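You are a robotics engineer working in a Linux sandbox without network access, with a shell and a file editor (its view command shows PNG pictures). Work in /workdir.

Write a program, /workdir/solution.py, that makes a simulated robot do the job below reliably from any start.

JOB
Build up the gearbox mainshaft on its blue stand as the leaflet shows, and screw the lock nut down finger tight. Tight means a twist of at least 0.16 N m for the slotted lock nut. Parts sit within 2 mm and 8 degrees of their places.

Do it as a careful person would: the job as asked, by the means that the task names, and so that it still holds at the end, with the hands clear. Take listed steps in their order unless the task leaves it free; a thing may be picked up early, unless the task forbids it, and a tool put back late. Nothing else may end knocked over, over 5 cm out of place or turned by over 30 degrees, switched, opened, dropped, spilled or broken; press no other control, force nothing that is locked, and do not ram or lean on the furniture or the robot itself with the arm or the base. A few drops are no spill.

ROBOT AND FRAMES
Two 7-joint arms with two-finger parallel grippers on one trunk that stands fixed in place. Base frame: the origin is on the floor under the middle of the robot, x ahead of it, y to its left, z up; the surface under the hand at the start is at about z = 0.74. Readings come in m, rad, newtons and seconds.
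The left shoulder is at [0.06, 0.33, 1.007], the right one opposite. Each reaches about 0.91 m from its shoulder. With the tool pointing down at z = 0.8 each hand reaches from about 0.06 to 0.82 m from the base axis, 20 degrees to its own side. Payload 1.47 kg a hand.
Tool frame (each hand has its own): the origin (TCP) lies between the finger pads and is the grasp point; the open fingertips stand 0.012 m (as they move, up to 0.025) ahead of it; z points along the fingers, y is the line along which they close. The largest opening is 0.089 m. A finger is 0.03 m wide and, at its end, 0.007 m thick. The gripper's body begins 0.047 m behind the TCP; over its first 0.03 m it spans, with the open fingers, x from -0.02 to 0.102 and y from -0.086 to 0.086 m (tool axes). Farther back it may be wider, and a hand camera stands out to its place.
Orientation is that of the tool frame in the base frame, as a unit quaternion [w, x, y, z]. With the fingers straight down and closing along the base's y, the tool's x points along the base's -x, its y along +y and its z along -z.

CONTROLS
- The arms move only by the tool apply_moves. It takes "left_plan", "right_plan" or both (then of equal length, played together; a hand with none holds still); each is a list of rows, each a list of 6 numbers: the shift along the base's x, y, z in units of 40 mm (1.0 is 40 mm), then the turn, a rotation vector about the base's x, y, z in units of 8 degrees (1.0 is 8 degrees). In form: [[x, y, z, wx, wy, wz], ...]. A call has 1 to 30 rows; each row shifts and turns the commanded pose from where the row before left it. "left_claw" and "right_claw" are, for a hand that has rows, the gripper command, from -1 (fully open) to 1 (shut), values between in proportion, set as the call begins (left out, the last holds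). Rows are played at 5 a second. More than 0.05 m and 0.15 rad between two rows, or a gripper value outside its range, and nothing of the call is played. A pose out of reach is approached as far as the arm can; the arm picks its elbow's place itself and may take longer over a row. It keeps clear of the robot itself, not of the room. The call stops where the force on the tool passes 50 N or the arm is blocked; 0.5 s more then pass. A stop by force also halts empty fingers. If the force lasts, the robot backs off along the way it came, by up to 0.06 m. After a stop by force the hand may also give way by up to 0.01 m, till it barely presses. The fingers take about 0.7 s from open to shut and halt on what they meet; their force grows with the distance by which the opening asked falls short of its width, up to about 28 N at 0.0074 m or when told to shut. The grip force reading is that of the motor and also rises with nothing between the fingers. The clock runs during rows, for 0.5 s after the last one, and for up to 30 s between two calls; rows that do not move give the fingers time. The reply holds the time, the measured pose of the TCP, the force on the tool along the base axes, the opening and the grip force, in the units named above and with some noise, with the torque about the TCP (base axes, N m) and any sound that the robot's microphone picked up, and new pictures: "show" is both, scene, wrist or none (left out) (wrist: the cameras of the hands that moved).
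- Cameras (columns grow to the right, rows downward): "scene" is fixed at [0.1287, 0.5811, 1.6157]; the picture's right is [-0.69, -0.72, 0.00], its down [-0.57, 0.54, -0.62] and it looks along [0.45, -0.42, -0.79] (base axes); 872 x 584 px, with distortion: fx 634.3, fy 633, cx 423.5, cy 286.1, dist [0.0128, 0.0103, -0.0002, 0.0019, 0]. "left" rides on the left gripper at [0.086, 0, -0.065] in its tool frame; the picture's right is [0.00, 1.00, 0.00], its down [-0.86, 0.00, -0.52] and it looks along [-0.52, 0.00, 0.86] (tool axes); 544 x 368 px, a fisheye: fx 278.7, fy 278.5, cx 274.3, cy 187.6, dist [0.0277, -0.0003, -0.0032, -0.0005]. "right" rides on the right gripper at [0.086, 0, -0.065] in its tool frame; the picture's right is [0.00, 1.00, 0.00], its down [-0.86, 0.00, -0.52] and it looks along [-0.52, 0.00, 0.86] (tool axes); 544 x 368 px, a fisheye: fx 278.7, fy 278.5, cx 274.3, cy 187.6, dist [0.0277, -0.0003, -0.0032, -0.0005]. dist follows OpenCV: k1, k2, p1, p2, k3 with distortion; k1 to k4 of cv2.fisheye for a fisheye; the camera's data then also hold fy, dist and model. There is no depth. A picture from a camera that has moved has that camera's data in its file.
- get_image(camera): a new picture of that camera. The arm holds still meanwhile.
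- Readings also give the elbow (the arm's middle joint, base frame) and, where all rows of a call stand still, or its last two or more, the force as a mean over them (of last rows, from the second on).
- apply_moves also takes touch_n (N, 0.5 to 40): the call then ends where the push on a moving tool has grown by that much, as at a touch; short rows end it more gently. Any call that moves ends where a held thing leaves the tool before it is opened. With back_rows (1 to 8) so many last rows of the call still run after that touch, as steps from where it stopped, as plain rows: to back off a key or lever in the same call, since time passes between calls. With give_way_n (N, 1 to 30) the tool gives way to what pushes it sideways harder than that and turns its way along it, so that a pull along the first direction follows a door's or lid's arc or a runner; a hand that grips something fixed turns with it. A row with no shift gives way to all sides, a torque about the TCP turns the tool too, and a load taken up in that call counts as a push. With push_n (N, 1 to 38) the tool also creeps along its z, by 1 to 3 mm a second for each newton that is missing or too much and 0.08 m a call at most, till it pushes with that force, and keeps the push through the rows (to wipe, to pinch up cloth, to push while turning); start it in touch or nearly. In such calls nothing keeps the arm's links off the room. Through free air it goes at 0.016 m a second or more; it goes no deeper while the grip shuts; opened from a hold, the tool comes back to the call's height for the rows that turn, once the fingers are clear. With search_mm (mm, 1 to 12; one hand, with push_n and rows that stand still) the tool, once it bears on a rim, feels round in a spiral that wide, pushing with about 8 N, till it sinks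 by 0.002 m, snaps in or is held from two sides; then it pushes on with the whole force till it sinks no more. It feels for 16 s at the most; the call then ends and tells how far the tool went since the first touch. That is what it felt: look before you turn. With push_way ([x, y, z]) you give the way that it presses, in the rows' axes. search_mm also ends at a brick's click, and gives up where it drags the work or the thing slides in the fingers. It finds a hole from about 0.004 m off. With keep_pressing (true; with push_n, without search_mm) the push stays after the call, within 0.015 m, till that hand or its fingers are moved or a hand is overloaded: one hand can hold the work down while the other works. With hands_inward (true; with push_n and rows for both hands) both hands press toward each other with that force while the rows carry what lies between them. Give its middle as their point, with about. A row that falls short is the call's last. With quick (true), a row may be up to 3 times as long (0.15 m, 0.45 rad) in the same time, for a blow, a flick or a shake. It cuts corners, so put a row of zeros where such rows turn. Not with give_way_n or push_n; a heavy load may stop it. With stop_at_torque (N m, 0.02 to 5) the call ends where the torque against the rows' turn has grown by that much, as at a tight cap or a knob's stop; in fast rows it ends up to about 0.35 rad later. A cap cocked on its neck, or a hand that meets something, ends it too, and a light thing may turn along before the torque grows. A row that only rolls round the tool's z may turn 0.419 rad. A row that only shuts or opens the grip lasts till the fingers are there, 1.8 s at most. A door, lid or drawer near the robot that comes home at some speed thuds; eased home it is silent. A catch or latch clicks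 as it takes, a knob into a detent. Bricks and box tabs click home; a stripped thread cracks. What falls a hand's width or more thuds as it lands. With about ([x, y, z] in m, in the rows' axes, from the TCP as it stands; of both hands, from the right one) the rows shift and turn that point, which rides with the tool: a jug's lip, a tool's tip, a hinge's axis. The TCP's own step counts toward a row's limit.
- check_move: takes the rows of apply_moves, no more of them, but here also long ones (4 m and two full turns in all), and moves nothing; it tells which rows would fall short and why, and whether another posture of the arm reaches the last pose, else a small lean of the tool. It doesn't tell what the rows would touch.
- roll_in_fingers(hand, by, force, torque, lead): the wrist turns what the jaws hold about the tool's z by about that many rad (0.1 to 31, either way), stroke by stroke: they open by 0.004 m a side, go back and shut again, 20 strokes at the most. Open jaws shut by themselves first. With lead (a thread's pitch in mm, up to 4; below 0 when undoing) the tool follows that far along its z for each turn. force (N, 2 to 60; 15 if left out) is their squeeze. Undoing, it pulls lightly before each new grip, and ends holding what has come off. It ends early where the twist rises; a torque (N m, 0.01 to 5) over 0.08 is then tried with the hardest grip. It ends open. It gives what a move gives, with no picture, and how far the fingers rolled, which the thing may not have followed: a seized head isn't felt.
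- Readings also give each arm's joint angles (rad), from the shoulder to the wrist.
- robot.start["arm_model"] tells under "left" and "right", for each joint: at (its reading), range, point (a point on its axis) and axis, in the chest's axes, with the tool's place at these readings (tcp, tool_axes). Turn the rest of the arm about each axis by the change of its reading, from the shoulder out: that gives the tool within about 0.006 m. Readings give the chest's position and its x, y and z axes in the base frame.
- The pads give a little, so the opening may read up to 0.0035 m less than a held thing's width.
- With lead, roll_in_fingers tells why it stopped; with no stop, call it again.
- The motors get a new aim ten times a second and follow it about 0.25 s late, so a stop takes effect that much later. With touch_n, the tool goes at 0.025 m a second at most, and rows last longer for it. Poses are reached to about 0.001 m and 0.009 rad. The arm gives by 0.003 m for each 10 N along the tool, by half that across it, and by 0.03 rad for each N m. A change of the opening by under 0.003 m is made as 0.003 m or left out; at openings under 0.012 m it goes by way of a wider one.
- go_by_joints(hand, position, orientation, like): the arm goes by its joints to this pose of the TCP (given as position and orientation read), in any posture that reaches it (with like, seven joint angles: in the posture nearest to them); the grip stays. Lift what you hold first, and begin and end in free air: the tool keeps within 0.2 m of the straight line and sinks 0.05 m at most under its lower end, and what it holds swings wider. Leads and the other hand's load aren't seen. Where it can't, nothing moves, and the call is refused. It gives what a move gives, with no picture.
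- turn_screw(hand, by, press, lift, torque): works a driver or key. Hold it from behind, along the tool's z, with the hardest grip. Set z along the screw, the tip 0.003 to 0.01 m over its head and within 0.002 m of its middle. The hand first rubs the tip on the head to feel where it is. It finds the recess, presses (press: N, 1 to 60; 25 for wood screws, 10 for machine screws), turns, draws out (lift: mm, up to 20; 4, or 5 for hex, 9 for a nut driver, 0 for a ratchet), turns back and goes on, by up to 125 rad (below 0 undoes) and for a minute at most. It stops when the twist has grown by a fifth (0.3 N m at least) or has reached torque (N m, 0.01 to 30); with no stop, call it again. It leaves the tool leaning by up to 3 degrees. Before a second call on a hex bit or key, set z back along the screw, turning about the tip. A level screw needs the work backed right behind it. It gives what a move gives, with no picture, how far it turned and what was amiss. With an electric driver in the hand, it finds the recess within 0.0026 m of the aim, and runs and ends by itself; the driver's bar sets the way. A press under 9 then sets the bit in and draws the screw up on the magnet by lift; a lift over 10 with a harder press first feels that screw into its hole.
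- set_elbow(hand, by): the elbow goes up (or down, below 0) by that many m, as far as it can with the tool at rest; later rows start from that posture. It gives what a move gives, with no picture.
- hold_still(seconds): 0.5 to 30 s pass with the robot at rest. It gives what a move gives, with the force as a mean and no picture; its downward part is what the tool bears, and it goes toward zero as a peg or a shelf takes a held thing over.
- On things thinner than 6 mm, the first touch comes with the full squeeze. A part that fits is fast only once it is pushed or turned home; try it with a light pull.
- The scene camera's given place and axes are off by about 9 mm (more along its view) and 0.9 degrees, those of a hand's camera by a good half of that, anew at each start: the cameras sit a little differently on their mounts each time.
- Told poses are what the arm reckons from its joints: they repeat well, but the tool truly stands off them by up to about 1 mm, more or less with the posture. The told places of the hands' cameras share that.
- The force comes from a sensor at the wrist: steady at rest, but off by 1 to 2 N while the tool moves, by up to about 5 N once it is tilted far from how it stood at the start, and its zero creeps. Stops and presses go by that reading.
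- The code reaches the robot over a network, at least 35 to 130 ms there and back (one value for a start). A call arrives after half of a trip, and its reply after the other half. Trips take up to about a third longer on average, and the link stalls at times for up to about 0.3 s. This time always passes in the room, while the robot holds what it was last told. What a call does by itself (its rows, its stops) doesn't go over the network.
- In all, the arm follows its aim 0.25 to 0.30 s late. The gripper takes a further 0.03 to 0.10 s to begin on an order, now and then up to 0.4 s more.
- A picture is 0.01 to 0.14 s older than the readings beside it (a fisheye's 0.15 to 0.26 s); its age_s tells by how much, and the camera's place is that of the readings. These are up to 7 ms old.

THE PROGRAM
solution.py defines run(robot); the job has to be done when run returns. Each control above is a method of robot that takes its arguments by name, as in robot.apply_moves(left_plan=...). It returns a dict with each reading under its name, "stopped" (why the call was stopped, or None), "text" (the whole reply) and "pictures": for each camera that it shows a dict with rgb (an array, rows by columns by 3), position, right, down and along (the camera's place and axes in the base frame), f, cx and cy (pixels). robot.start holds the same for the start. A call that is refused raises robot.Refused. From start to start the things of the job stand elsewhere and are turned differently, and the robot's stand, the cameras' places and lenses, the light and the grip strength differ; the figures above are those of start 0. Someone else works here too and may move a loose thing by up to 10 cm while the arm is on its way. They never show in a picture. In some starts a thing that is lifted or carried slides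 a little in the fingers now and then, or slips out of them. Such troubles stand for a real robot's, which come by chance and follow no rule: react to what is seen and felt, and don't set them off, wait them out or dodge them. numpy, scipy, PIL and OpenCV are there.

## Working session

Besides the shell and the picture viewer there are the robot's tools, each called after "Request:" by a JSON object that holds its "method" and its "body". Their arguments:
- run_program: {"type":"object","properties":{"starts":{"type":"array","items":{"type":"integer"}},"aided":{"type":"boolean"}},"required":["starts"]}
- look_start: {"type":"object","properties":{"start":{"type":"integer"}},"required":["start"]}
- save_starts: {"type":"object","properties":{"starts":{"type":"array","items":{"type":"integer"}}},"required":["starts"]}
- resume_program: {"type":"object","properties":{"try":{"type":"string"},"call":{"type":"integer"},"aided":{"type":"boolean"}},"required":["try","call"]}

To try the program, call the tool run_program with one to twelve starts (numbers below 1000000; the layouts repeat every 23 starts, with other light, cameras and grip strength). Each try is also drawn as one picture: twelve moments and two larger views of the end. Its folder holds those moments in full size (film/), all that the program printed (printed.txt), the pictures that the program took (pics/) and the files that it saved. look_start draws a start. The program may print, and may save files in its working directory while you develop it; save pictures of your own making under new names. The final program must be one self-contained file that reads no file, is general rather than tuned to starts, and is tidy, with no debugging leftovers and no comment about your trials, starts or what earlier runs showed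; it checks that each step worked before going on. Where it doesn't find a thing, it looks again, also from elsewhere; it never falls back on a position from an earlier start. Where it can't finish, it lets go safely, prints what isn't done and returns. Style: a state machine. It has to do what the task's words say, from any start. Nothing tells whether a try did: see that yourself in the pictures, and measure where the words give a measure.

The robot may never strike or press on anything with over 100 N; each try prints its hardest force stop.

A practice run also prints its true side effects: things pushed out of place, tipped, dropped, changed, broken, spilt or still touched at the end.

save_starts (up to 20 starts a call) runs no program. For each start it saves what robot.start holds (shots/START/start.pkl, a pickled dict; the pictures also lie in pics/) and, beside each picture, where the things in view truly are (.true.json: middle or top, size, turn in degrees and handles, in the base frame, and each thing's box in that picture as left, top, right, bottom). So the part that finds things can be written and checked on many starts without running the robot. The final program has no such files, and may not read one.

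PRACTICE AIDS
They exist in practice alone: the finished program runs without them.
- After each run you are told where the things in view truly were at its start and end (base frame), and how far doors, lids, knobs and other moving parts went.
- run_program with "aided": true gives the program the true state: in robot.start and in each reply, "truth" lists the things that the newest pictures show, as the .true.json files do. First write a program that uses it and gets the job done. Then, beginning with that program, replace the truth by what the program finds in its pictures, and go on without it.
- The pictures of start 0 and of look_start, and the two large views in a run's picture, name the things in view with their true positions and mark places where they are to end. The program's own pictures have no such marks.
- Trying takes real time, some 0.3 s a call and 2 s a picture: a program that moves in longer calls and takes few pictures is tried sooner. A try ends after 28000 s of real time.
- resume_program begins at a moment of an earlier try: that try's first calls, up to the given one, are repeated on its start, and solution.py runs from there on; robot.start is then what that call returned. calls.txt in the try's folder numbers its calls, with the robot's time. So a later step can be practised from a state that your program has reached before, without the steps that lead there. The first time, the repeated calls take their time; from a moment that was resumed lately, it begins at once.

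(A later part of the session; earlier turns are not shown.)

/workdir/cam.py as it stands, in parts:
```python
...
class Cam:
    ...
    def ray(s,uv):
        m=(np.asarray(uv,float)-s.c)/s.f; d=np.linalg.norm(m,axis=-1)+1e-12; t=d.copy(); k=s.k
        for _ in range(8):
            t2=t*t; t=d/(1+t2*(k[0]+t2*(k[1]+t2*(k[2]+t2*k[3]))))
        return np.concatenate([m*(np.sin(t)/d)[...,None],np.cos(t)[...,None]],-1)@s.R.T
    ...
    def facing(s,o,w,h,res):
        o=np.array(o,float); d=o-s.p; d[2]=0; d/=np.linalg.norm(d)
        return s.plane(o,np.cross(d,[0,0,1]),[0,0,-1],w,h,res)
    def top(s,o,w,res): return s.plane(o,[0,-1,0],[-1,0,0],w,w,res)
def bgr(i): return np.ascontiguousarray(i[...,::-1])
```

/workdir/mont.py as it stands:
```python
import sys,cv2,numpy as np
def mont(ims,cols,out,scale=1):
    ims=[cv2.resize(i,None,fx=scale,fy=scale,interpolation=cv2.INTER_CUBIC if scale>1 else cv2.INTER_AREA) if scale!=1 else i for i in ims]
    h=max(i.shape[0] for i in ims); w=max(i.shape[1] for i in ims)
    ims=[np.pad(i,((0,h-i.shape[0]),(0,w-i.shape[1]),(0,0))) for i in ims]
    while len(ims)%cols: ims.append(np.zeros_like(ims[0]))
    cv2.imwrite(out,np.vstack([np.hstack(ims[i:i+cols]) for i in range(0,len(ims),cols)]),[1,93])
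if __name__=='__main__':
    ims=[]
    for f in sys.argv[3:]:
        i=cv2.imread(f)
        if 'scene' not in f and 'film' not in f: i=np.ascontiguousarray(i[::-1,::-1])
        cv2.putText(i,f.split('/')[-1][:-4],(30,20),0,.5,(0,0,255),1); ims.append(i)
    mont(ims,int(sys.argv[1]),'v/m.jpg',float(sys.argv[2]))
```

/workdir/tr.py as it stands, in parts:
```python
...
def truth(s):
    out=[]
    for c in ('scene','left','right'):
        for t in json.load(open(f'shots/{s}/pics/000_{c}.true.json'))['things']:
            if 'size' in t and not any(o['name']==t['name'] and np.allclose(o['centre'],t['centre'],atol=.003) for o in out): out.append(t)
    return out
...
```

View /workdir/v/m.jpg

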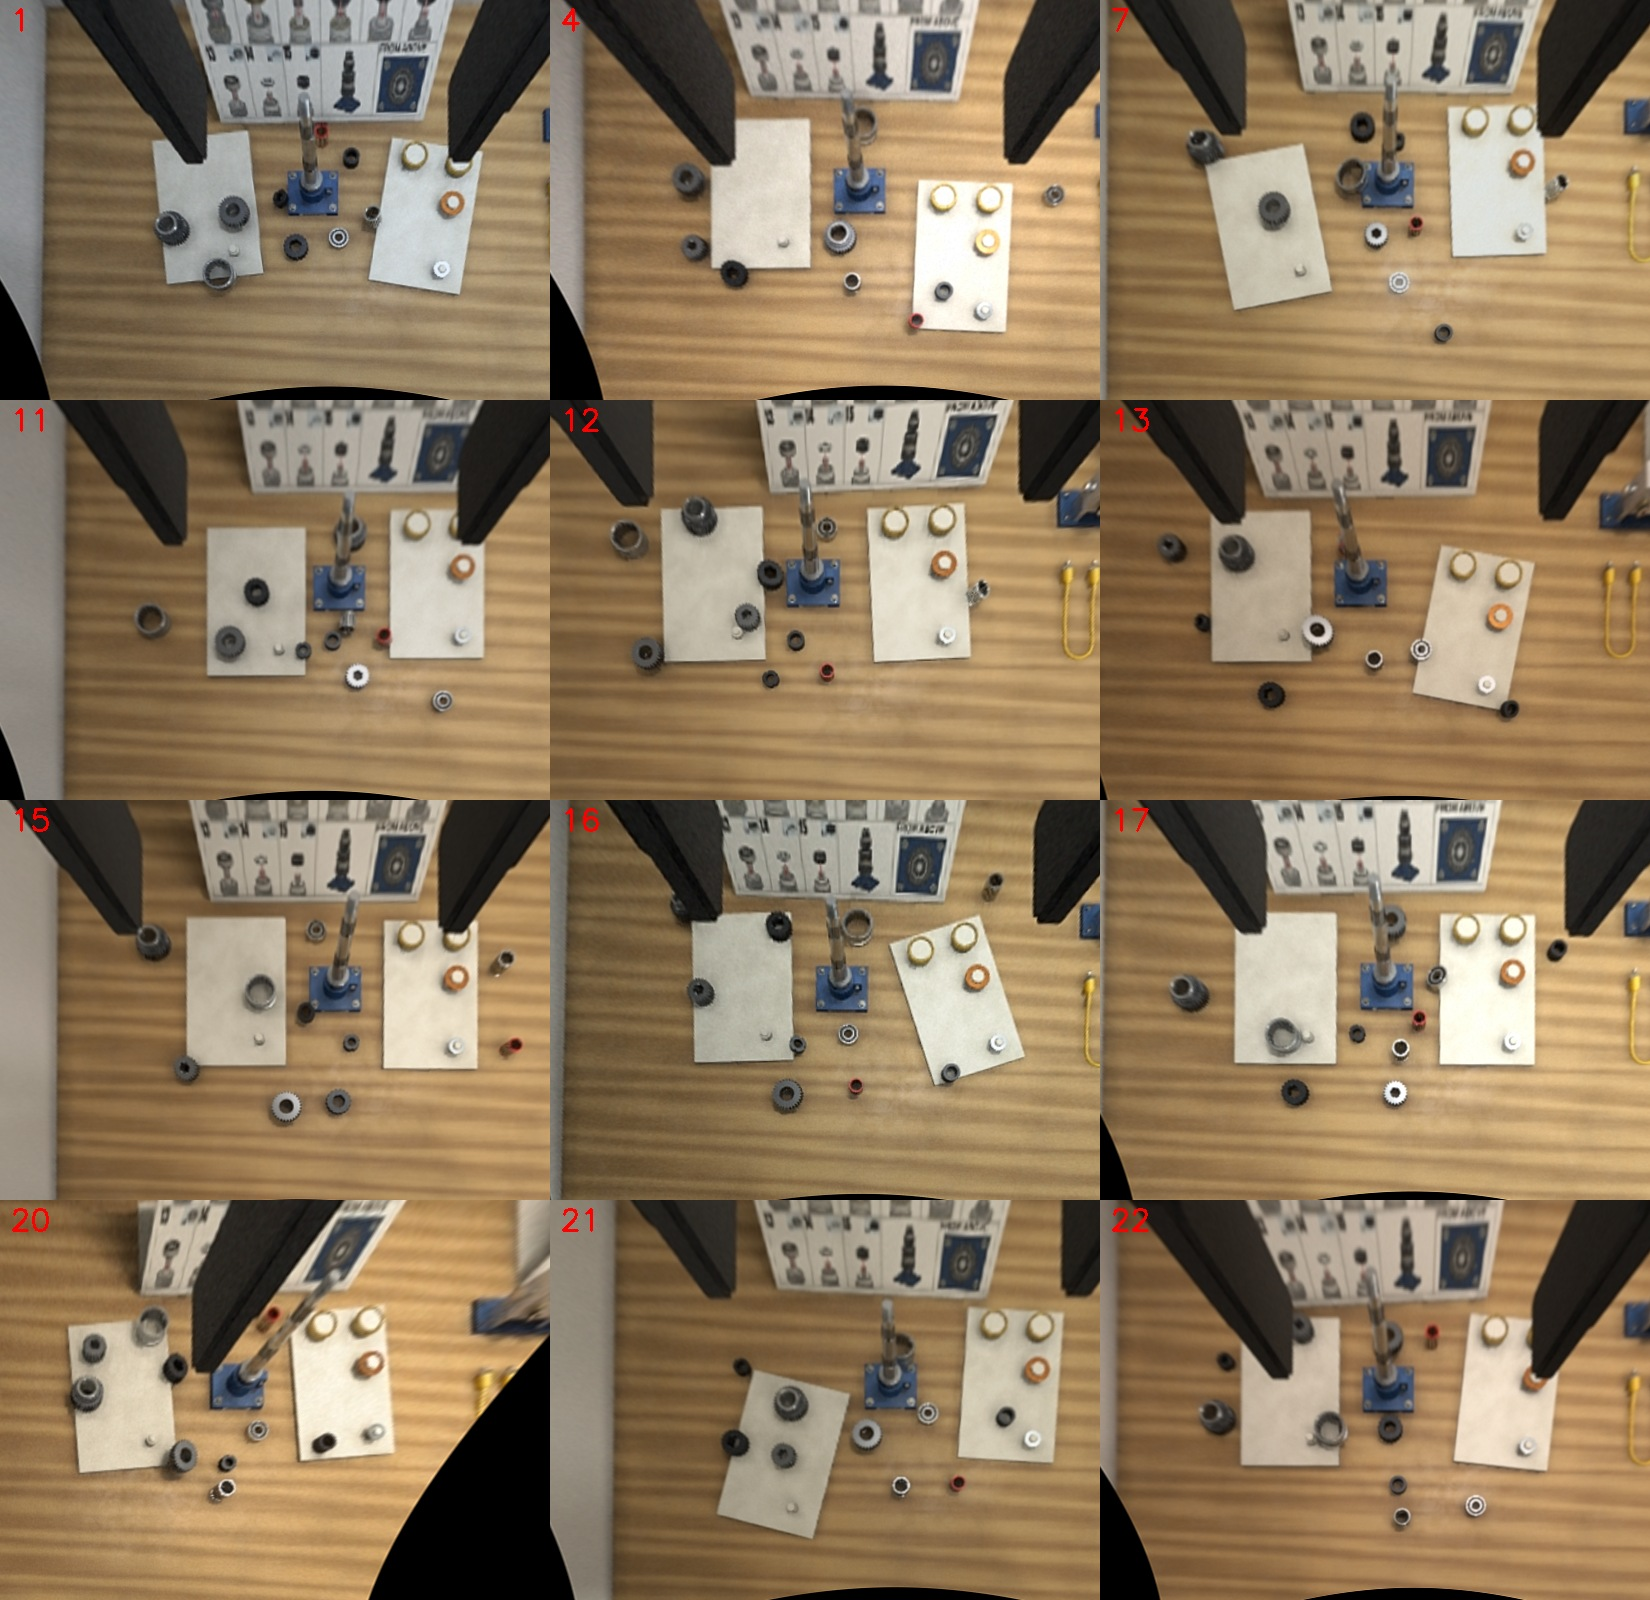

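```bash
mkdir -p /workdir/src; cd /workdir; cat > core0.py <<'E'
import numpy as np, cv2, pickle, json, time
from scipy.spatial.transform import Rotation as Rot
UP=np.array([0,0,1.])
def rot(v): return Rot.from_rotvec(v).as_matrix()
def rotvec(R): return Rot.from_matrix(R).as_rotvec()
def aim(heading,lean):
    return rot([0,0,heading])@rot([0,-lean,0])@np.diag([1.,-1,-1])
D=np.radians
LENS=np.array([.086,0,-.065]); ALONG=np.array([-.5166,0,.8563])
SH={'left':np.array([.06,.33,1.007]),'right':np.array([.06,-.33,1.007])}
def wrap(a): return (a+np.pi)%(2*np.pi)-np.pi
def split(R):
    z=-R[:,2]; ax=np.cross(UP,z); s=np.linalg.norm(ax); sw=ax/max(s,1e-9)*np.arctan2(s,z[2])
    F=rot(-sw)@R; h=np.arctan2(F[1,0],F[0,0])
    return h,rot([0,0,-h])@sw
class Hand:
    def __init__(s,robot,h):
        s.r=robot; s.h=h; s.last=robot.start; s.verbose=False
    def get(s,k): return np.array(s.last[s.h+'_'+k])
    @property
    def p(s): return s.get('position')
    @property
    def R(s): return Rot.from_quat(np.roll(s.get('orientation'),-1)).as_matrix()
    def radial(s,p): d=p-SH[s.h]; return np.arctan2(d[1],d[0])
    def rows(s,p,R,step=.048,turn=.14,p0=None,R0=None):
        p0=s.p if p0 is None else p0; R0=s.R if R0 is None else R0
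        h0,s0=split(R0); h1,s1=split(R)
        a0,a1=s.radial(p0),s.radial(p)
        dh=wrap(h1-a1)+a1-wrap(h0-a0)-a0
        n=int(max(1,np.ceil(np.linalg.norm(p-p0)/step),np.ceil(np.hypot(dh,np.linalg.norm(s1-s0))/turn)))
        Rs=[rot([0,0,h0+dh*t])@rot(s0+(s1-s0)*t)@np.diag([1.,-1,-1]) for t in np.linspace(0,1,n+1)]
        return [[*((p-p0)/n/.04),*(rotvec(b@a.T)/D(8))] for a,b in zip(Rs,Rs[1:])]
    def play(s,rows,claw=None,**k):
        rows=[[float(x) for x in r] for r in rows]
        while rows:
            a={s.h+'_plan':rows[:30]}; rows=rows[30:]
            if claw is not None: a[s.h+'_claw']=float(claw)
            s.last=s.r.apply_moves(**a,**k)
            sh=[v for kk,v in s.last.items() if 'reach' in kk or 'short' in kk]
            if s.last['stopped'] or sh: print('  !',s.last['stopped'],sh); break
        return s.last
    def go(s,p=None,R=None,step=.048,turn=.14,still=0,**k):
        p=s.p if p is None else np.array(p,float); R=s.R if R is None else R
        s.play(s.rows(p,R,step,turn)+[[0]*6]*still,**k)
        if s.verbose: s.say(p,R)
    def say(s,p=None,R=None):
        e='' if p is None else f'err {np.round((s.p-p)*1e3,1)} {np.round(np.degrees(rotvec(s.R@R.T)),1)}'
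        print(s.h[0],s.last['t'],s.p,e,'F',s.get('contact_force'),'T',s.get('torque'),'w',s.get('width'),'q',np.round(s.get('joint angles'),2),s.last.get('sound',''))
    def snap(s):
        s.last=s.r.get_image(camera=s.h); return s.last['pictures'][s.h]
    def grip(s,w,n=1): return s.play([[0]*6]*n,claw=np.clip(1-2*w/.0888,-1,1))
E
cat > solution.py <<'E'
import sys
sys.path.insert(0,'/workdir')
from core0 import *
from cam import Cam
def run(robot):
    L=Hand(robot,'left'); R=Hand(robot,'right'); L.verbose=R.verbose=True
    c=Cam(robot.start['pictures']['left']); res=.002; W=1.1
    f=c.top([.6,.2,.75],W,res).astype(float); b=(f[...,2]>f[...,0]*1.25+8)&(f[...,2]>f[...,1]*1.1)
    b[:170]=0; b[:,450:]=0
    y0=.2+W/2-np.median(np.nonzero(b)[1])*res
    R.go([.25,-.50,1.12],aim(D(120),0))
    for x,dy,z,h,l in ((.52,0,1.10,-120,0),(.40,-.2,1.09,-100,25),(.68,-.24,1.09,-40,31),(.70,0,1.09,0,45),(.68,.26,1.09,10,31),(.42,.24,1.09,90,25),(.55,0,1.09,110,5)):
        M=aim(D(h),D(l)); L.go(np.array([x,y0+dy,z])-M@LENS,M,still=1); L.snap()
E
```

```text
(no output)
```

Request:
{"method": "run_program", "body": {"starts": [0,11,20]}}

```text
start 0: the program crashed; ended at 5 s after 3 calls; force stops 0; side effects: none; picture: runs/006_start0/film.png
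truly, at the start (base frame, m): bronze thrust washer middle [0.569, -0.072, 0.759], turned -88.0 degrees; large needle bearing middle [0.499, -0.073, 0.761], turned 48.0 degrees; large gear middle [0.42, 0.412, 0.753], turned 16.0 degrees; brass synchro ring middle [0.649, 0.021, 0.761], turned -88.0 degrees; splined hub middle [0.68, 0.441, 0.756], turned 151.0 degrees; grooved sleeve middle [0.558, 0.226, 0.75], turned 153.0 degrees; brass synchro ring middle [0.652, -0.069, 0.761], turned -88.0 degrees; small needle bearing middle [0.474, 0.151, 0.752], turned 167.0 degrees; medium gear middle [0.822, 0.471, 0.752], turned 168.0 degrees; black spacer middle [0.565, 0.118, 0.747], turned 68.0 degrees; small gear middle [0.354, 0.231, 0.749], turned 14.0 degrees; ball bearing middle [0.734, 0.143, 0.746], turned -108.0 degrees; steel washer middle [0.434, -0.078, 0.759], turned -88.0 degrees; slotted lock nut middle [0.712, 0.26, 0.746], turned 101.0 degrees
truly, at the end (base frame, m): bronze thrust washer middle [0.569, -0.072, 0.759], turned -88.0 degrees; large needle bearing middle [0.499, -0.073, 0.761], turned 48.0 degrees; large gear middle [0.42, 0.412, 0.753], turned 16.0 degrees; brass synchro ring middle [0.649, 0.021, 0.761], turned -88.0 degrees; splined hub middle [0.68, 0.441, 0.756], turned 151.0 degrees; grooved sleeve middle [0.558, 0.226, 0.75], turned 153.0 degrees; brass synchro ring middle [0.652, -0.069, 0.761], turned -88.0 degrees; small needle bearing middle [0.474, 0.151, 0.752], turned 167.0 degrees; medium gear middle [0.822, 0.471, 0.752], turned 168.0 degrees; black spacer middle [0.565, 0.118, 0.747], turned 68.0 degrees; small gear middle [0.354, 0.231, 0.749], turned 14.0 degrees; ball bearing middle [0.734, 0.143, 0.746], turned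 -108.0 degrees; steel washer middle [0.434, -0.078, 0.759], turned -88.0 degrees; slotted lock nut middle [0.712, 0.26, 0.746], turned 101.0 degrees; parts board middle [0.635, 0.377, 0.751], turned -90.0 degrees; parts board middle [0.542, -0.028, 0.751], turned -88.0 degrees
r 3.0 [ 0.2506 -0.4993  1.12  ] err [0.6 0.7 0. ] [ 0.2  0.  -0.1] F [-0.3  0.3 -0.2] T [-0.05 -0.06 -0.01] w 0.0888 q [ 0.48 -1.03 -0.56  2.17 -0.5   1.89 -2.1 ] 
l 5.4 [0.5635 0.2369 1.0343] err [ 0.5  0.4 -0.7] [-0.1  0.1  0. ] F [-0.2 -0.1 -0.2] T [ 0.02 -0.03  0.  ] w 0.0888 q [ 0.71  0.13 -0.57  1.71  0.08  1.32 -1.97] 
Traceback (most recent call last):
  File "solution.py", line 13, in run
    M=aim(D(h),D(l)); L.go(np.array([x,y0+dy,z])-M@LENS,M,still=1); L.snap()
                      ~~~~^^^^^^^^^^^^^^^^^^^^^^^^^^^^^^^^^^^^^^^^
  File "/workdir/core0.py", line 44, in go
    s.play(s.rows(p,R,step,turn)+[[0]*6]*still,**k)
           ~~~~~~^^^^^^^^^^^^^^^
  File "/workdir/core0.py", line 26, in rows
    p0=s.p if p0 is None else p0; R0=s.R if R0 is None else R0
       ^^^
  File "/workdir/core0.py", line 21, in p
    def p(s): return s.get('position')
                     ~~~~~^^^^^^^^^^^^
  File "/workdir/core0.py", line 19, in get
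    def get(s,k): return np.array(s.last[s.h+'_'+k])
                                  ~~~~~~^^^^^^^^^^^
KeyError: 'left_position'

start 11: the program crashed; ended at 5 s after 3 calls; force stops 0; side effects: none; picture: runs/006_start11/film.png
truly, at the start (base frame, m): bronze thrust washer middle [0.673, -0.165, 0.759], turned -90.0 degrees; large needle bearing middle [0.564, 0.061, 0.756], turned -94.0 degrees; large gear middle [0.747, 0.056, 0.753], turned -180.0 degrees; brass synchro ring middle [0.756, -0.075, 0.761], turned -90.0 degrees; splined hub middle [0.624, 0.242, 0.756], turned 135.0 degrees; grooved sleeve middle [0.57, 0.453, 0.75], turned -53.0 degrees; brass synchro ring middle [0.756, -0.165, 0.761], turned -90.0 degrees; small needle bearing middle [0.535, -0.013, 0.756], turned -128.0 degrees; medium gear middle [0.52, 0.291, 0.76], turned -122.0 degrees; black spacer middle [0.531, 0.09, 0.747], turned -113.0 degrees; small gear middle [0.459, 0.04, 0.749], turned -94.0 degrees; ball bearing middle [0.411, -0.132, 0.746], turned -80.0 degrees; steel washer middle [0.538, -0.165, 0.759], turned -90.0 degrees; slotted lock nut middle [0.509, 0.148, 0.754], turned -170.0 degrees
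truly, at the end (base frame, m): bronze thrust washer middle [0.673, -0.165, 0.759], turned -90.0 degrees; large needle bearing middle [0.564, 0.061, 0.756], turned -94.0 degrees; large gear middle [0.747, 0.056, 0.753], turned -180.0 degrees; brass synchro ring middle [0.756, -0.075, 0.761], turned -90.0 degrees; splined hub middle [0.624, 0.242, 0.756], turned 135.0 degrees; grooved sleeve middle [0.57, 0.453, 0.75], turned -53.0 degrees; brass synchro ring middle [0.756, -0.165, 0.761], turned -90.0 degrees; small needle bearing middle [0.535, -0.013, 0.756], turned -128.0 degrees; medium gear middle [0.52, 0.291, 0.76], turned -122.0 degrees; black spacer middle [0.531, 0.09, 0.747], turned -113.0 degrees; small gear middle [0.459, 0.04, 0.749], turned -94.0 degrees; ball bearing middle [0.411, -0.132, 0.746], turned -80.0 degrees; steel washer middle [0.538, -0.165, 0.759], turned -90.0 degrees; slotted lock nut middle [0.509, 0.148, 0.754], turned -170.0 degrees; parts board middle [0.612, 0.246, 0.751], turned -90.0 degrees; parts board middle [0.648, -0.12, 0.751], turned -90.0 degrees
r 2.4 [ 0.2488 -0.5001  1.1203] err [-1.2 -0.1  0.3] [ 0.  0. -0.] F [0.3 0.1 0. ] T [-0.02  0.05  0.01] w 0.0889 q [ 0.42 -1.   -0.55  2.17 -0.48  1.86 -2.14] 
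l 4.8 [0.5637 0.1513 1.0351] err [ 0.7 -0.2  0.1] [-0.1  0.2 -0.2] F [ 0.   0.1 -0.2] T [-0.01  0.   -0.01] w 0.0889 q [ 0.71  0.21 -0.42  1.61  0.09  1.35 -1.82] 
Traceback (most recent call last):
  File "solution.py", line 13, in run
    M=aim(D(h),D(l)); L.go(np.array([x,y0+dy,z])-M@LENS,M,still=1); L.snap()
                      ~~~~^^^^^^^^^^^^^^^^^^^^^^^^^^^^^^^^^^^^^^^^
  File "/workdir/core0.py", line 44, in go
    s.play(s.rows(p,R,step,turn)+[[0]*6]*still,**k)
           ~~~~~~^^^^^^^^^^^^^^^
  File "/workdir/core0.py", line 26, in rows
    p0=s.p if p0 is None else p0; R0=s.R if R0 is None else R0
       ^^^
  File "/workdir/core0.py", line 21, in p
    def p(s): return s.get('position')
                     ~~~~~^^^^^^^^^^^^
  File "/workdir/core0.py", line 19, in get
    def get(s,k): return np.array(s.last[s.h+'_'+k])
                                  ~~~~~~^^^^^^^^^^^
KeyError: 'left_position'

start 20: the program crashed; ended at 12 s after 4 calls; force stops 0; side effects: none; picture: runs/006_start20/film.png
truly, at the start (base frame, m): bronze thrust washer middle [0.673, 0.023, 0.759], turned -85.0 degrees; large needle bearing middle [0.426, 0.31, 0.753], turned -172.0 degrees; large gear middle [0.617, 0.584, 0.761], turned -29.0 degrees; brass synchro ring middle [0.749, 0.12, 0.761], turned -85.0 degrees; splined hub middle [0.669, 0.406, 0.754], turned -74.0 degrees; grooved sleeve middle [0.749, 0.455, 0.758], turned 21.0 degrees; brass synchro ring middle [0.756, 0.03, 0.761], turned -85.0 degrees; small needle bearing middle [0.768, 0.219, 0.752], turned -124.0 degrees; medium gear middle [0.489, 0.395, 0.757], turned 9.0 degrees; black spacer middle [0.518, 0.111, 0.755], turned 3.0 degrees; small gear middle [0.706, 0.569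, 0.757], turned 69.0 degrees; ball bearing middle [0.548, 0.237, 0.746], turned -142.0 degrees; steel washer middle [0.539, 0.013, 0.759], turned -85.0 degrees; slotted lock nut middle [0.483, 0.296, 0.746], turned 80.0 degrees
truly, at the end (base frame, m): bronze thrust washer middle [0.673, 0.023, 0.759], turned -85.0 degrees; large needle bearing middle [0.426, 0.31, 0.753], turned -172.0 degrees; large gear middle [0.617, 0.584, 0.761], turned -29.0 degrees; brass synchro ring middle [0.749, 0.12, 0.761], turned -85.0 degrees; splined hub middle [0.669, 0.406, 0.754], turned -74.0 degrees; grooved sleeve middle [0.749, 0.455, 0.758], turned 21.0 degrees; brass synchro ring middle [0.756, 0.03, 0.761], turned -85.0 degrees; small needle bearing middle [0.768, 0.219, 0.752], turned -124.0 degrees; medium gear middle [0.489, 0.395, 0.757], turned 9.0 degrees; black spacer middle [0.518, 0.111, 0.755], turned 3.0 degrees; small gear middle [0.706, 0.569, 0.757], turned 69.0 degrees; ball bearing middle [0.548, 0.237, 0.746], turned -142.0 degrees; steel washer middle [0.539, 0.013, 0.759], turned -85.0 degrees; slotted lock nut middle [0.483, 0.296, 0.746], turned 80.0 degrees; parts board middle [0.622, 0.51, 0.751], turned -85.0 degrees; parts board middle [0.645, 0.066, 0.751], turned -85.0 degrees
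r 3.2 [ 0.2506 -0.4995  1.1204] err [0.6 0.5 0.4] [0.2 0.  0.1] F [0.1 0.1 0.6] T [-0.02  0.01  0.  ] w 0.0889 q [ 0.41 -1.   -0.55  2.17 -0.47  1.86 -2.15] 
l 12.2 [0.5647 0.3613 1.0358] err [1.7 0.8 0.8] [0.  0.  0.3] F [-0.2 -0.2 -0.2] T [ 0.03 -0.03  0.01] w 0.0889 q [-0.03  0.09 -0.04  1.74  0.    1.31 -2.15] 
Traceback (most recent call last):
  File "solution.py", line 13, in run
    M=aim(D(h),D(l)); L.go(np.array([x,y0+dy,z])-M@LENS,M,still=1); L.snap()
                      ~~~~^^^^^^^^^^^^^^^^^^^^^^^^^^^^^^^^^^^^^^^^
  File "/workdir/core0.py", line 44, in go
    s.play(s.rows(p,R,step,turn)+[[0]*6]*still,**k)
           ~~~~~~^^^^^^^^^^^^^^^
  File "/workdir/core0.py", line 26, in rows
    p0=s.p if p0 is None else p0; R0=s.R if R0 is None else R0
       ^^^
  File "/workdir/core0.py", line 21, in p
    def p(s): return s.get('position')
                     ~~~~~^^^^^^^^^^^^
  File "/workdir/core0.py", line 19, in get
    def get(s,k): return np.array(s.last[s.h+'_'+k])
                                  ~~~~~~^^^^^^^^^^^
KeyError: 'left_position'
```

Request:
{"method": "run_program", "body": {"starts": [0,11]}}

```text
start 0: the program ran to its end; ended at 19 s after 15 calls; force stops 0; side effects: none; picture: runs/007_start0/film.png
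truly, at the start (base frame, m): bronze thrust washer middle [0.569, -0.072, 0.759], turned -88.0 degrees; large needle bearing middle [0.499, -0.073, 0.761], turned 48.0 degrees; large gear middle [0.42, 0.412, 0.753], turned 16.0 degrees; brass synchro ring middle [0.649, 0.021, 0.761], turned -88.0 degrees; splined hub middle [0.68, 0.441, 0.756], turned 151.0 degrees; grooved sleeve middle [0.558, 0.226, 0.75], turned 153.0 degrees; brass synchro ring middle [0.652, -0.069, 0.761], turned -88.0 degrees; small needle bearing middle [0.474, 0.151, 0.752], turned 167.0 degrees; medium gear middle [0.822, 0.471, 0.752], turned 168.0 degrees; black spacer middle [0.565, 0.118, 0.747], turned 68.0 degrees; small gear middle [0.354, 0.231, 0.749], turned 14.0 degrees; ball bearing middle [0.734, 0.143, 0.746], turned -108.0 degrees; steel washer middle [0.434, -0.078, 0.759], turned -88.0 degrees; slotted lock nut middle [0.712, 0.26, 0.746], turned 101.0 degrees
truly, at the end (base frame, m): bronze thrust washer middle [0.569, -0.072, 0.759], turned -88.0 degrees; large needle bearing middle [0.499, -0.073, 0.761], turned 48.0 degrees; large gear middle [0.42, 0.412, 0.753], turned 16.0 degrees; brass synchro ring middle [0.649, 0.021, 0.761], turned -88.0 degrees; splined hub middle [0.68, 0.441, 0.756], turned 151.0 degrees; grooved sleeve middle [0.558, 0.226, 0.75], turned 153.0 degrees; brass synchro ring middle [0.652, -0.069, 0.761], turned -88.0 degrees; small needle bearing middle [0.474, 0.151, 0.752], turned 167.0 degrees; medium gear middle [0.822, 0.471, 0.752], turned 168.0 degrees; black spacer middle [0.565, 0.118, 0.747], turned 68.0 degrees; small gear middle [0.354, 0.231, 0.749], turned 14.0 degrees; ball bearing middle [0.734, 0.143, 0.746], turned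 -108.0 degrees; steel washer middle [0.434, -0.078, 0.759], turned -88.0 degrees; slotted lock nut middle [0.712, 0.26, 0.746], turned 101.0 degrees; parts board middle [0.542, -0.028, 0.751], turned -88.0 degrees; leaflet middle [0.93, 0.116, 0.873], turned -89.0 degrees
r 3.0 [ 0.2506 -0.4993  1.12  ] err [0.6 0.7 0. ] [ 0.2  0.  -0.1] F [-0.3  0.3 -0.2] T [-0.05 -0.06 -0.01] w 0.0888 q [ 0.48 -1.03 -0.56  2.17 -0.5   1.89 -2.1 ] 
l 5.4 [0.5635 0.2369 1.0343] err [ 0.5  0.4 -0.7] [-0.1  0.1  0. ] F [-0.2 -0.1 -0.2] T [ 0.02 -0.03  0.  ] w 0.0888 q [ 0.71  0.13 -0.57  1.71  0.08  1.32 -1.97] 
l 7.4 [0.4081 0.0108 0.9958] err [-0.7 -0.9  1.1] [ 0.1 -0.3 -0.1] F [ 0.2 -0.6  0.2] T [ 0.13  0.02 -0.01] w 0.0888 q [ 0.9  -0.15 -0.3   2.19  0.44  0.94 -1.38] 
l 9.8 [ 0.6491 -0.0521  0.9896] err [-0.1  0.  -0.4] [-0.1  0.1  0.3] F [ 0.1 -0.6  0.1] T [0.12 0.03 0.03] w 0.0888 q [ 0.96  0.48 -0.48  1.59  0.48  0.61 -0.43] 
l 11.9 [0.6848 0.1626 0.9838] err [-0.4  0.6  0.6] [-0.  -0.  -0.5] F [ 0.2 -0.4  0.2] T [0.07 0.04 0.06] w 0.0888 q [ 1.24  0.4  -0.98  2.07  0.35  0.1   0.09] 
l 14.1 [0.6403 0.415  0.9889] err [-0.1 -0.  -1.1] [-0.2  0.   0.3] F [ 0.1 -0.5  0.3] T [0.07 0.05 0.05] w 0.0888 q [ 1.03  0.16 -1.19  2.12  0.3   0.43 -0.17] 
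l 16.9 [0.4207 0.3513 0.9955] err [ 0.7 -0.2  0.8] [ 0.2  0.5 -0.2] F [-0.2  0.5  0. ] T [-0.07 -0.02  0.  ] w 0.0888 q [ 1.94  0.96 -2.05  2.33  0.42  1.26  1.15] 
l 19.1 [0.5771 0.0867 1.0171] err [-0.3 -0.1 -0.7] [-0.2  0.1  0.1] F [-0.2  0.5 -0.2] T [-0.06 -0.04  0.01] w 0.0888 q [ 1.3   0.86 -1.44  1.32  0.78  1.67  1.92]

start 11: the program ran to its end; ended at 19 s after 15 calls; force stops 0; side effects: none; picture: runs/007_start11/film.png
truly, at the start (base frame, m): bronze thrust washer middle [0.673, -0.165, 0.759], turned -90.0 degrees; large needle bearing middle [0.564, 0.061, 0.756], turned -94.0 degrees; large gear middle [0.747, 0.056, 0.753], turned -180.0 degrees; brass synchro ring middle [0.756, -0.075, 0.761], turned -90.0 degrees; splined hub middle [0.624, 0.242, 0.756], turned 135.0 degrees; grooved sleeve middle [0.57, 0.453, 0.75], turned -53.0 degrees; brass synchro ring middle [0.756, -0.165, 0.761], turned -90.0 degrees; small needle bearing middle [0.535, -0.013, 0.756], turned -128.0 degrees; medium gear middle [0.52, 0.291, 0.76], turned -122.0 degrees; black spacer middle [0.531, 0.09, 0.747], turned -113.0 degrees; small gear middle [0.459, 0.04, 0.749], turned -94.0 degrees; ball bearing middle [0.411, -0.132, 0.746], turned -80.0 degrees; steel washer middle [0.538, -0.165, 0.759], turned -90.0 degrees; slotted lock nut middle [0.509, 0.148, 0.754], turned -170.0 degrees
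truly, at the end (base frame, m): bronze thrust washer middle [0.673, -0.165, 0.759], turned -90.0 degrees; large needle bearing middle [0.564, 0.061, 0.756], turned -94.0 degrees; large gear middle [0.747, 0.056, 0.753], turned -180.0 degrees; brass synchro ring middle [0.756, -0.075, 0.761], turned -90.0 degrees; splined hub middle [0.624, 0.242, 0.756], turned 135.0 degrees; grooved sleeve middle [0.57, 0.453, 0.75], turned -53.0 degrees; brass synchro ring middle [0.756, -0.165, 0.761], turned -90.0 degrees; small needle bearing middle [0.535, -0.013, 0.756], turned -128.0 degrees; medium gear middle [0.52, 0.291, 0.76], turned -122.0 degrees; black spacer middle [0.531, 0.09, 0.747], turned -113.0 degrees; small gear middle [0.459, 0.04, 0.749], turned -94.0 degrees; ball bearing middle [0.411, -0.132, 0.746], turned -80.0 degrees; steel washer middle [0.538, -0.165, 0.759], turned -90.0 degrees; slotted lock nut middle [0.509, 0.148, 0.754], turned -170.0 degrees; parts board middle [0.648, -0.12, 0.751], turned -90.0 degrees; parts board middle [0.612, 0.246, 0.751], turned -90.0 degrees
r 2.4 [ 0.2488 -0.5001  1.1203] err [-1.2 -0.1  0.3] [ 0.  0. -0.] F [0.3 0.1 0. ] T [-0.02  0.05  0.01] w 0.0889 q [ 0.42 -1.   -0.55  2.17 -0.48  1.86 -2.14] 
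l 4.8 [0.5637 0.1513 1.0351] err [ 0.7 -0.2  0.1] [-0.1  0.2 -0.2] F [ 0.   0.1 -0.2] T [-0.01  0.   -0.01] w 0.0889 q [ 0.71  0.21 -0.42  1.61  0.09  1.35 -1.82] 
l 6.8 [ 0.408  -0.0733  0.995 ] err [-0.8 -0.   0.3] [ 0.1 -0.2  0.2] F [-0.1 -0.3 -0.2] T [0.03 0.   0.  ] w 0.0889 q [ 0.91  0.03 -0.18  2.02  0.48  0.91 -1.27] 
l 9.3 [ 0.6489 -0.1375  0.9895] err [-0.3 -0.4 -0.5] [ 0.1  0.1 -0.2] F [ 0.1 -0.3 -0.1] T [0.03 0.02 0.02] w 0.0889 q [ 0.98  0.66 -0.44  1.31  0.42  0.7  -0.26] 
l 11.5 [0.6847 0.0772 0.9844] err [-0.5  0.2  1.2] [ 0.  -0.2 -0.1] F [ 0.2 -0.4  0.1] T [0.04 0.05 0.05] w 0.0889 q [ 1.35  0.55 -1.01  1.92  0.29  0.2   0.32] 
l 13.8 [0.6409 0.3304 0.9895] err [ 0.5  0.4 -0.5] [-0.3 -0.   0.2] F [0.2 0.1 0.1] T [-0.02  0.03 -0.01] w 0.0889 q [ 1.33  0.19 -1.34  2.14  0.18  0.44  0.08] 
l 16.6 [0.4198 0.2658 0.9947] err [-0.2 -0.7 -0. ] [-0.3  0.1 -0.1] F [0.  0.3 0. ] T [-0.03  0.   -0.01] w 0.0889 q [ 2.06  0.94 -1.99  2.24  0.41  1.36  1.36] 
l 18.9 [0.5779 0.0017 1.0177] err [ 0.5 -0.1 -0.1] [ 0.4  0.3 -0.2] F [ 0.   0.2 -0.2] T [-0.04  0.01  0.  ] w 0.0889 q [ 1.18  0.92 -1.29  1.    0.81  1.76  2.12]
```

```bash
cd /workdir; python3 mont.py 4 0.9 runs/007_start11/pics/*left.png; cat > cal0.py <<'E'
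from cam import *
import glob,sys,time
from scipy.optimize import least_squares
from scipy.spatial.transform import Rotation as Rot
def rot(v): return Rot.from_rotvec(v).as_matrix()
def feats(c):
    g=cv2.cvtColor(c.rgb,cv2.COLOR_RGB2GRAY)
    g=cv2.resize(g,None,fx=2,fy=2,interpolation=cv2.INTER_CUBIC)
    kp,de=cv2.SIFT_create(3000,contrastThreshold=.01,enable_precise_upscale=True).detectAndCompute(g,None)
    uv=(np.array([k.pt for k in kp])+.5)/2-.5
    return c.ray(uv)@c.R,np.sqrt(de/de.sum(1,keepdims=True))
def calibrate(cs,verbose=True):
    F=[feats(c) for c in cs]; M=[]
    for i in range(len(cs)):
        for j in range(i):
            S=F[i][1]@F[j][1].T; a=np.argsort(-S,1)[:,:2]; r=np.arange(len(S))
            d=np.sqrt(np.maximum(2-2*S[r[:,None],a],0))
            ok=(d[:,0]<.8*d[:,1])&(S.argmax(0)[a[:,0]]==r)
            M+=[(i,j,*F[i][0][k],*F[j][0][a[k,0]]) for k in r[ok]]
    M=np.array(M); I=M[:,:2].astype(int); A=M[:,2:5]; B=M[:,5:8]
    Rs=np.array([c.R for c in cs]); Ps=np.array([c.p for c in cs])
    def geo(x):
        R=Rs@rot(x[3:]); P=Ps+Rs@x[:3]
        a=np.einsum('nij,nj->ni',R[I[:,0]],A); b=np.einsum('nij,nj->ni',R[I[:,1]],B); d=P[I[:,1]]-P[I[:,0]]
        n=np.cross(a,b); nn=(n*n).sum(1); s=(np.cross(d,b)*n).sum(1)/nn; t=(np.cross(d,a)*n).sum(1)/nn
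        return (d*n).sum(1)/np.sqrt(nn)/np.hypot(s,t)*278, P[I[:,0]]+a*s[:,None], np.minimum(s,t)
    x=np.zeros(6)
    for gate,sc in ((25,4),(6,1),(2,.4),(1.2,.3)):
        e,X,s=geo(x); ok=(abs(e)<gate)&(s>.15)&(X[:,2]>.7)&(X[:,2]<1.05)&(X[:,0]<1.1)
        r=least_squares(lambda x:geo(x)[0][ok],x,loss='cauchy',f_scale=sc,x_scale=[1e-3]*3+[3e-3]*3); x=r.x
    e,X,s=geo(x)
    sd=np.sqrt(np.diag(np.linalg.inv(r.jac.T@r.jac)))*e[ok].std()
    if verbose:
        print(len(M),ok.sum(),'rms',e[ok].std().round(2),'x',np.round(x[:3]*1e3,2),np.degrees(x[3:]).round(2),'sd',(sd[:3]*1e3).round(2),np.degrees(sd[3:]).round(2))
        print(np.histogram(X[ok,2],np.arange(.734,.77,.002))[0])
    return x
def fix(c,x):
    c.p=c.p+c.R@x[:3]; c.R=c.R@rot(x[3:]); return c
if __name__=='__main__':
    from tr import truth
    from mont import mont
    ims=[]
    for d in sys.argv[1:]:
        cs=[Cam(f) for f in sorted(glob.glob(d+'/pics/*left.png'))]
        t=time.time(); x=calibrate(cs); print(time.time()-t)
        calibrate(cs[1:]); calibrate(cs[:5]); calibrate(cs[3:])
        for c in cs: fix(c,x)
        for t in truth(int(d.split('start')[1]))[:14]:
            o=np.array(t['centre']); o[2]=t['foot_top_z'][1]
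            c=min(cs,key=lambda c:np.linalg.norm(c.p-o))
            im=bgr(c.top(o,.08,.0004)); cv2.drawMarker(im,(100,100),(0,255,0),0,8); cv2.circle(im,(100,100),int(t['size'][0]/2/.0004)+4,(0,255,0)); ims.append(im)
    mont(ims,7,'v/m2.jpg')
E
python3 cal0.py runs/007_start0 runs/007_start11
```

```text
6912 4168 rms 0.36 x [ 6.46 -4.54 -8.44] [ 0.1   0.75 -0.75] sd [0.07 0.08 0.12] [0.01 0.01 0.01]
[  9   9  22  43  40  42  36  40  29  43  75  94  74  61  40  90 104 103]
4.314150810241699
5415 3262 rms 0.36 x [ 6.52 -4.29 -8.5 ] [ 0.14  0.74 -0.74] sd [0.08 0.1  0.12] [0.01 0.01 0.01]
[ 4  5  7 29 27 28 27 33 25 31 61 76 64 49 31 75 83 82]
2498 1519 rms 0.31 x [ 6.32 -3.86 -9.56] [ 0.16  0.82 -0.72] sd [0.12 0.12 0.21] [0.01 0.01 0.01]
[ 3  4  6 12 15 16 11 13 14 20 14 37 22 22 14 18 32 36]
2715 1698 rms 0.38 x [ 6.54 -4.84 -8.23] [ 0.1   0.73 -0.71] sd [0.16 0.2  0.17] [0.03 0.02 0.02]
[ 0  2  7 12 21 13 12 19  6 17 29 21 28 17 12 33 34 44]
4951 2870 rms 0.38 x [ 1.22  2.66 -3.78] [ 0.06  0.31 -0.12] sd [0.11 0.11 0.15] [0.01 0.01 0.01]
[ 5 19 18 39 26 54 29 28 40 54 62 63 48 40 50 73 69 52]
1.9067411422729492
3840 2231 rms 0.37 x [ 1.12  1.96 -3.71] [-0.05  0.32 -0.13] sd [0.11 0.14 0.16] [0.02 0.01 0.01]
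[ 5  7 11 23 25 33 14 20 32 49 53 47 41 29 51 54 67 44]
1915 1106 rms 0.35 x [ 1.58  3.01 -4.03] [ 0.07  0.25 -0.16] sd [0.2  0.2  0.31] [0.02 0.02 0.02]
[ 0  2  5 13  9  7 11  8  7 14 24 17 27 18 11 11 30 24]
1845 1117 rms 0.37 x [ 0.73  1.21 -3.3 ] [-0.08  0.37 -0.02] sd [0.2  0.24 0.2 ] [0.04 0.03 0.02]
[ 1  2  5  7 10  7  3 10 13 22 29 25 14 12 27 25 25 19]
```

View /workdir/v/m.jpg

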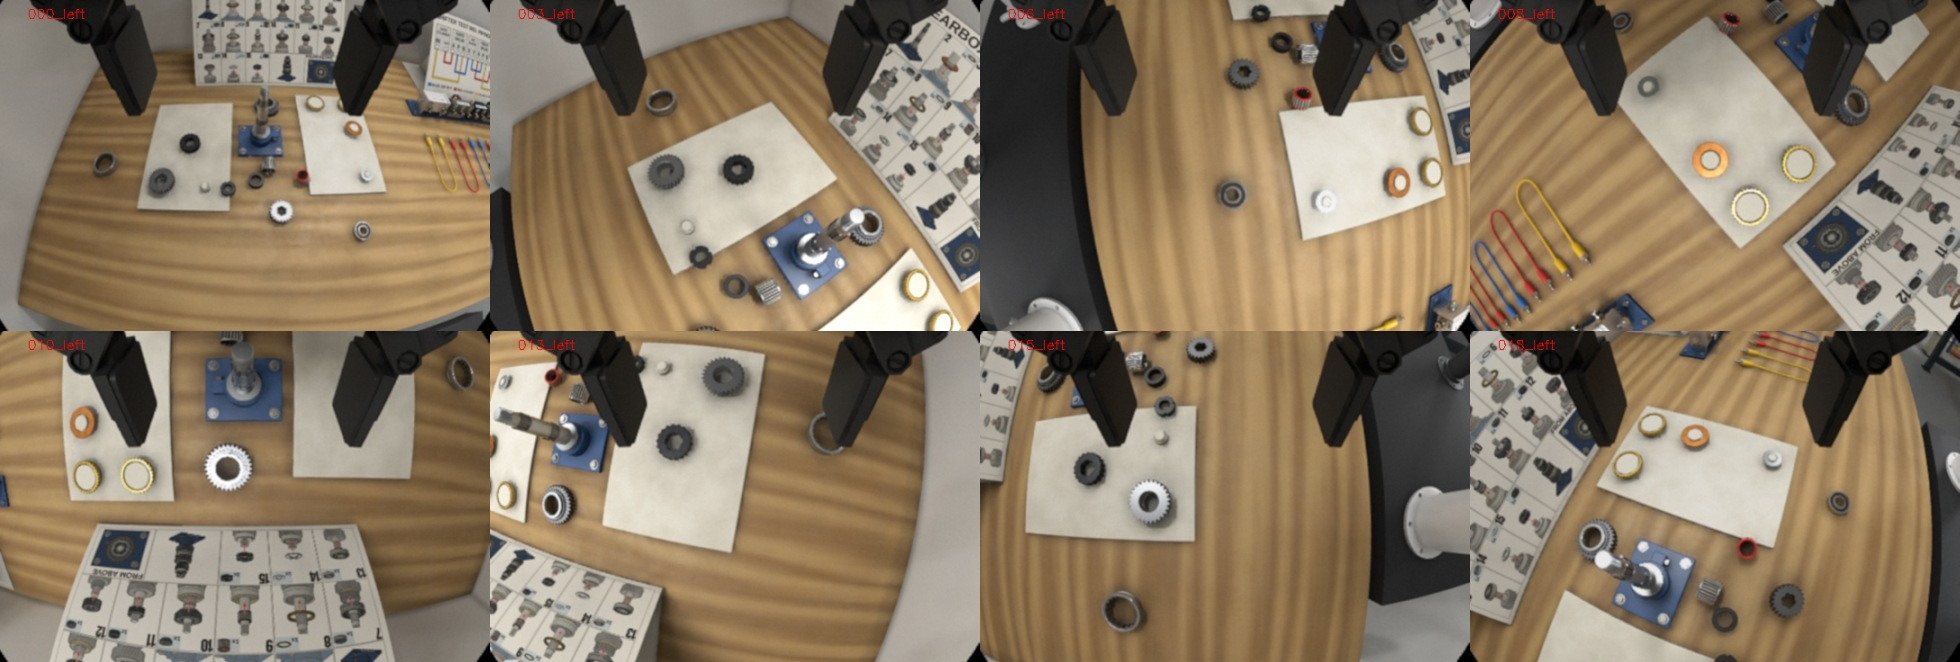

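View /workdir/v/m2.jpg

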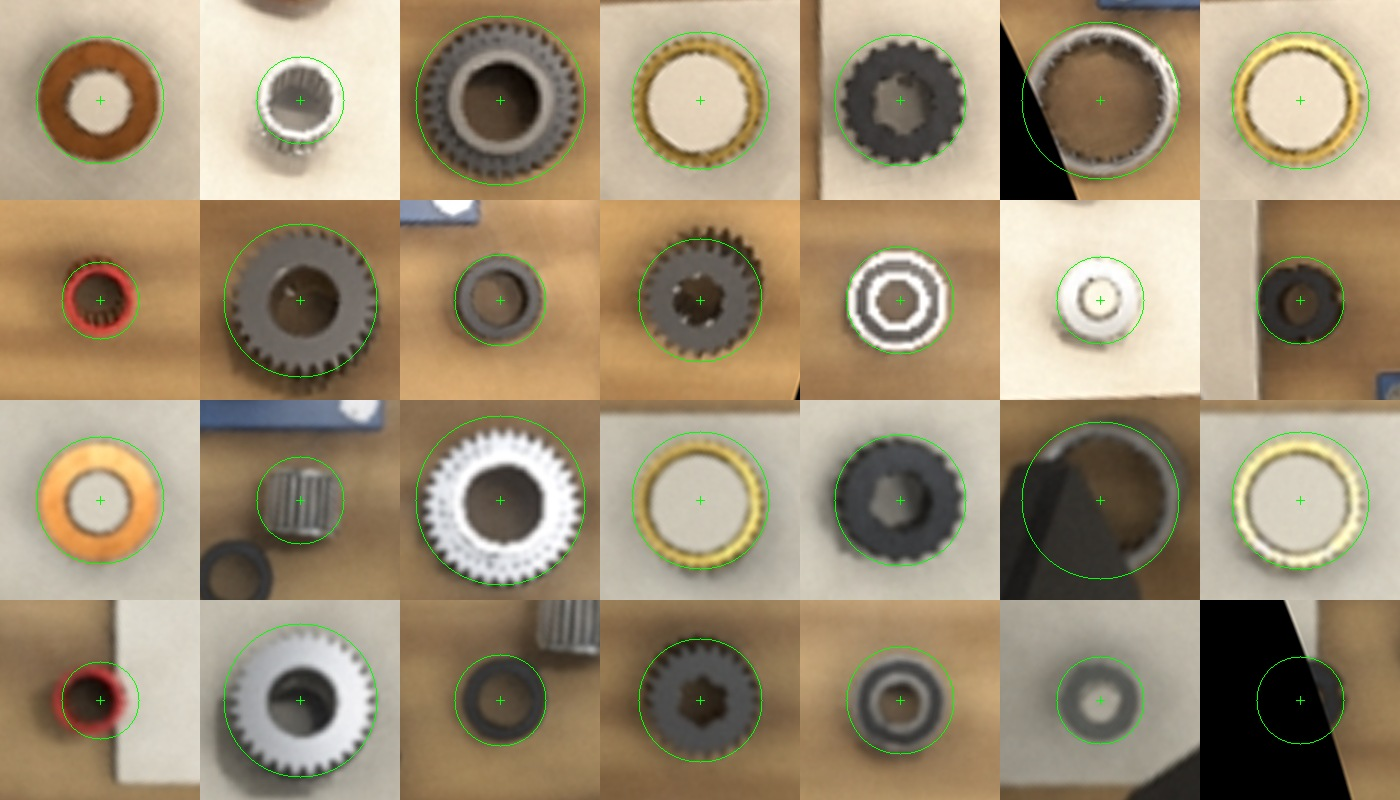

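```bash
cd /workdir; python3 - <<'E'
from cal0 import *
from mont import mont
x=np.r_[np.array([6.46,-4.54,-8.44])*1e-3,np.radians([.1,.75,-.75])]
ims=[]
fs=sorted(glob.glob('runs/007_start0/pics/*left.png'))+['runs/004_start0/pics/012_left','runs/004_start0/pics/014_left']
for f in fs:
    c=fix(Cam(f),x)
    im=bgr(c.top([.635,.175,.915],.04,.0002)); cv2.drawMarker(im,(100,100),(0,255,0),0,8); cv2.circle(im,(100,100),40,(0,255,0)); ims.append(im)
mont(ims,5,'v/m2.jpg',1.5)
ims=[]
for n in ('004','006','008'):
    c=fix(Cam('runs/004_start0/pics/'+n+'_left'),x); print(c.p)
    res=.0002
    im=bgr(c.facing([.635,.175,.84],.06,.18,res))
    for z in range(750,931,5):
        y=int((.93-z/1000)/res); cv2.line(im,(0,y),(25 if z%10==0 else 12,y),(0,0,255),1)
        if z%10==0: cv2.putText(im,str(z),(28,y+4),0,.4,(0,0,255),1)
    for X in range(0,301,25):
        for y in range(0,1440,25): cv2.line(im,(X,y),(X,y+1),(0,255,0),1)
    ims.append(im)
a=np.hstack(ims); b=cv2.imread('v/m2.jpg')
cv2.imwrite('v/m.jpg',np.hstack([a,cv2.resize(np.vstack([b[:,:900],np.pad(b[:300,900:],((0,0),(0,300),(0,0)))]),(900,900))]))
E
```

```text
[0.50001701 0.1750723  0.93095218]
[0.50022153 0.17517746 0.88114854]
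[0.50335431 0.17496973 0.85271938]Traceback (most recent call last):
  File "<stdin>", line 22, in <module>
    return _nx.concatenate(arrs, 1, dtype=dtype, casting=casting)
           ~~~~~~~~~~~~~~~^^^^^^^^^^^^^^^^^^^^^^^^^^^^^^^^^^^^^^^
ValueError: all the input array dimensions except for the concatenation axis must match exactly, but along dimension 0, the array at index 0 has size 899 and the array at index 1 has size 900
```

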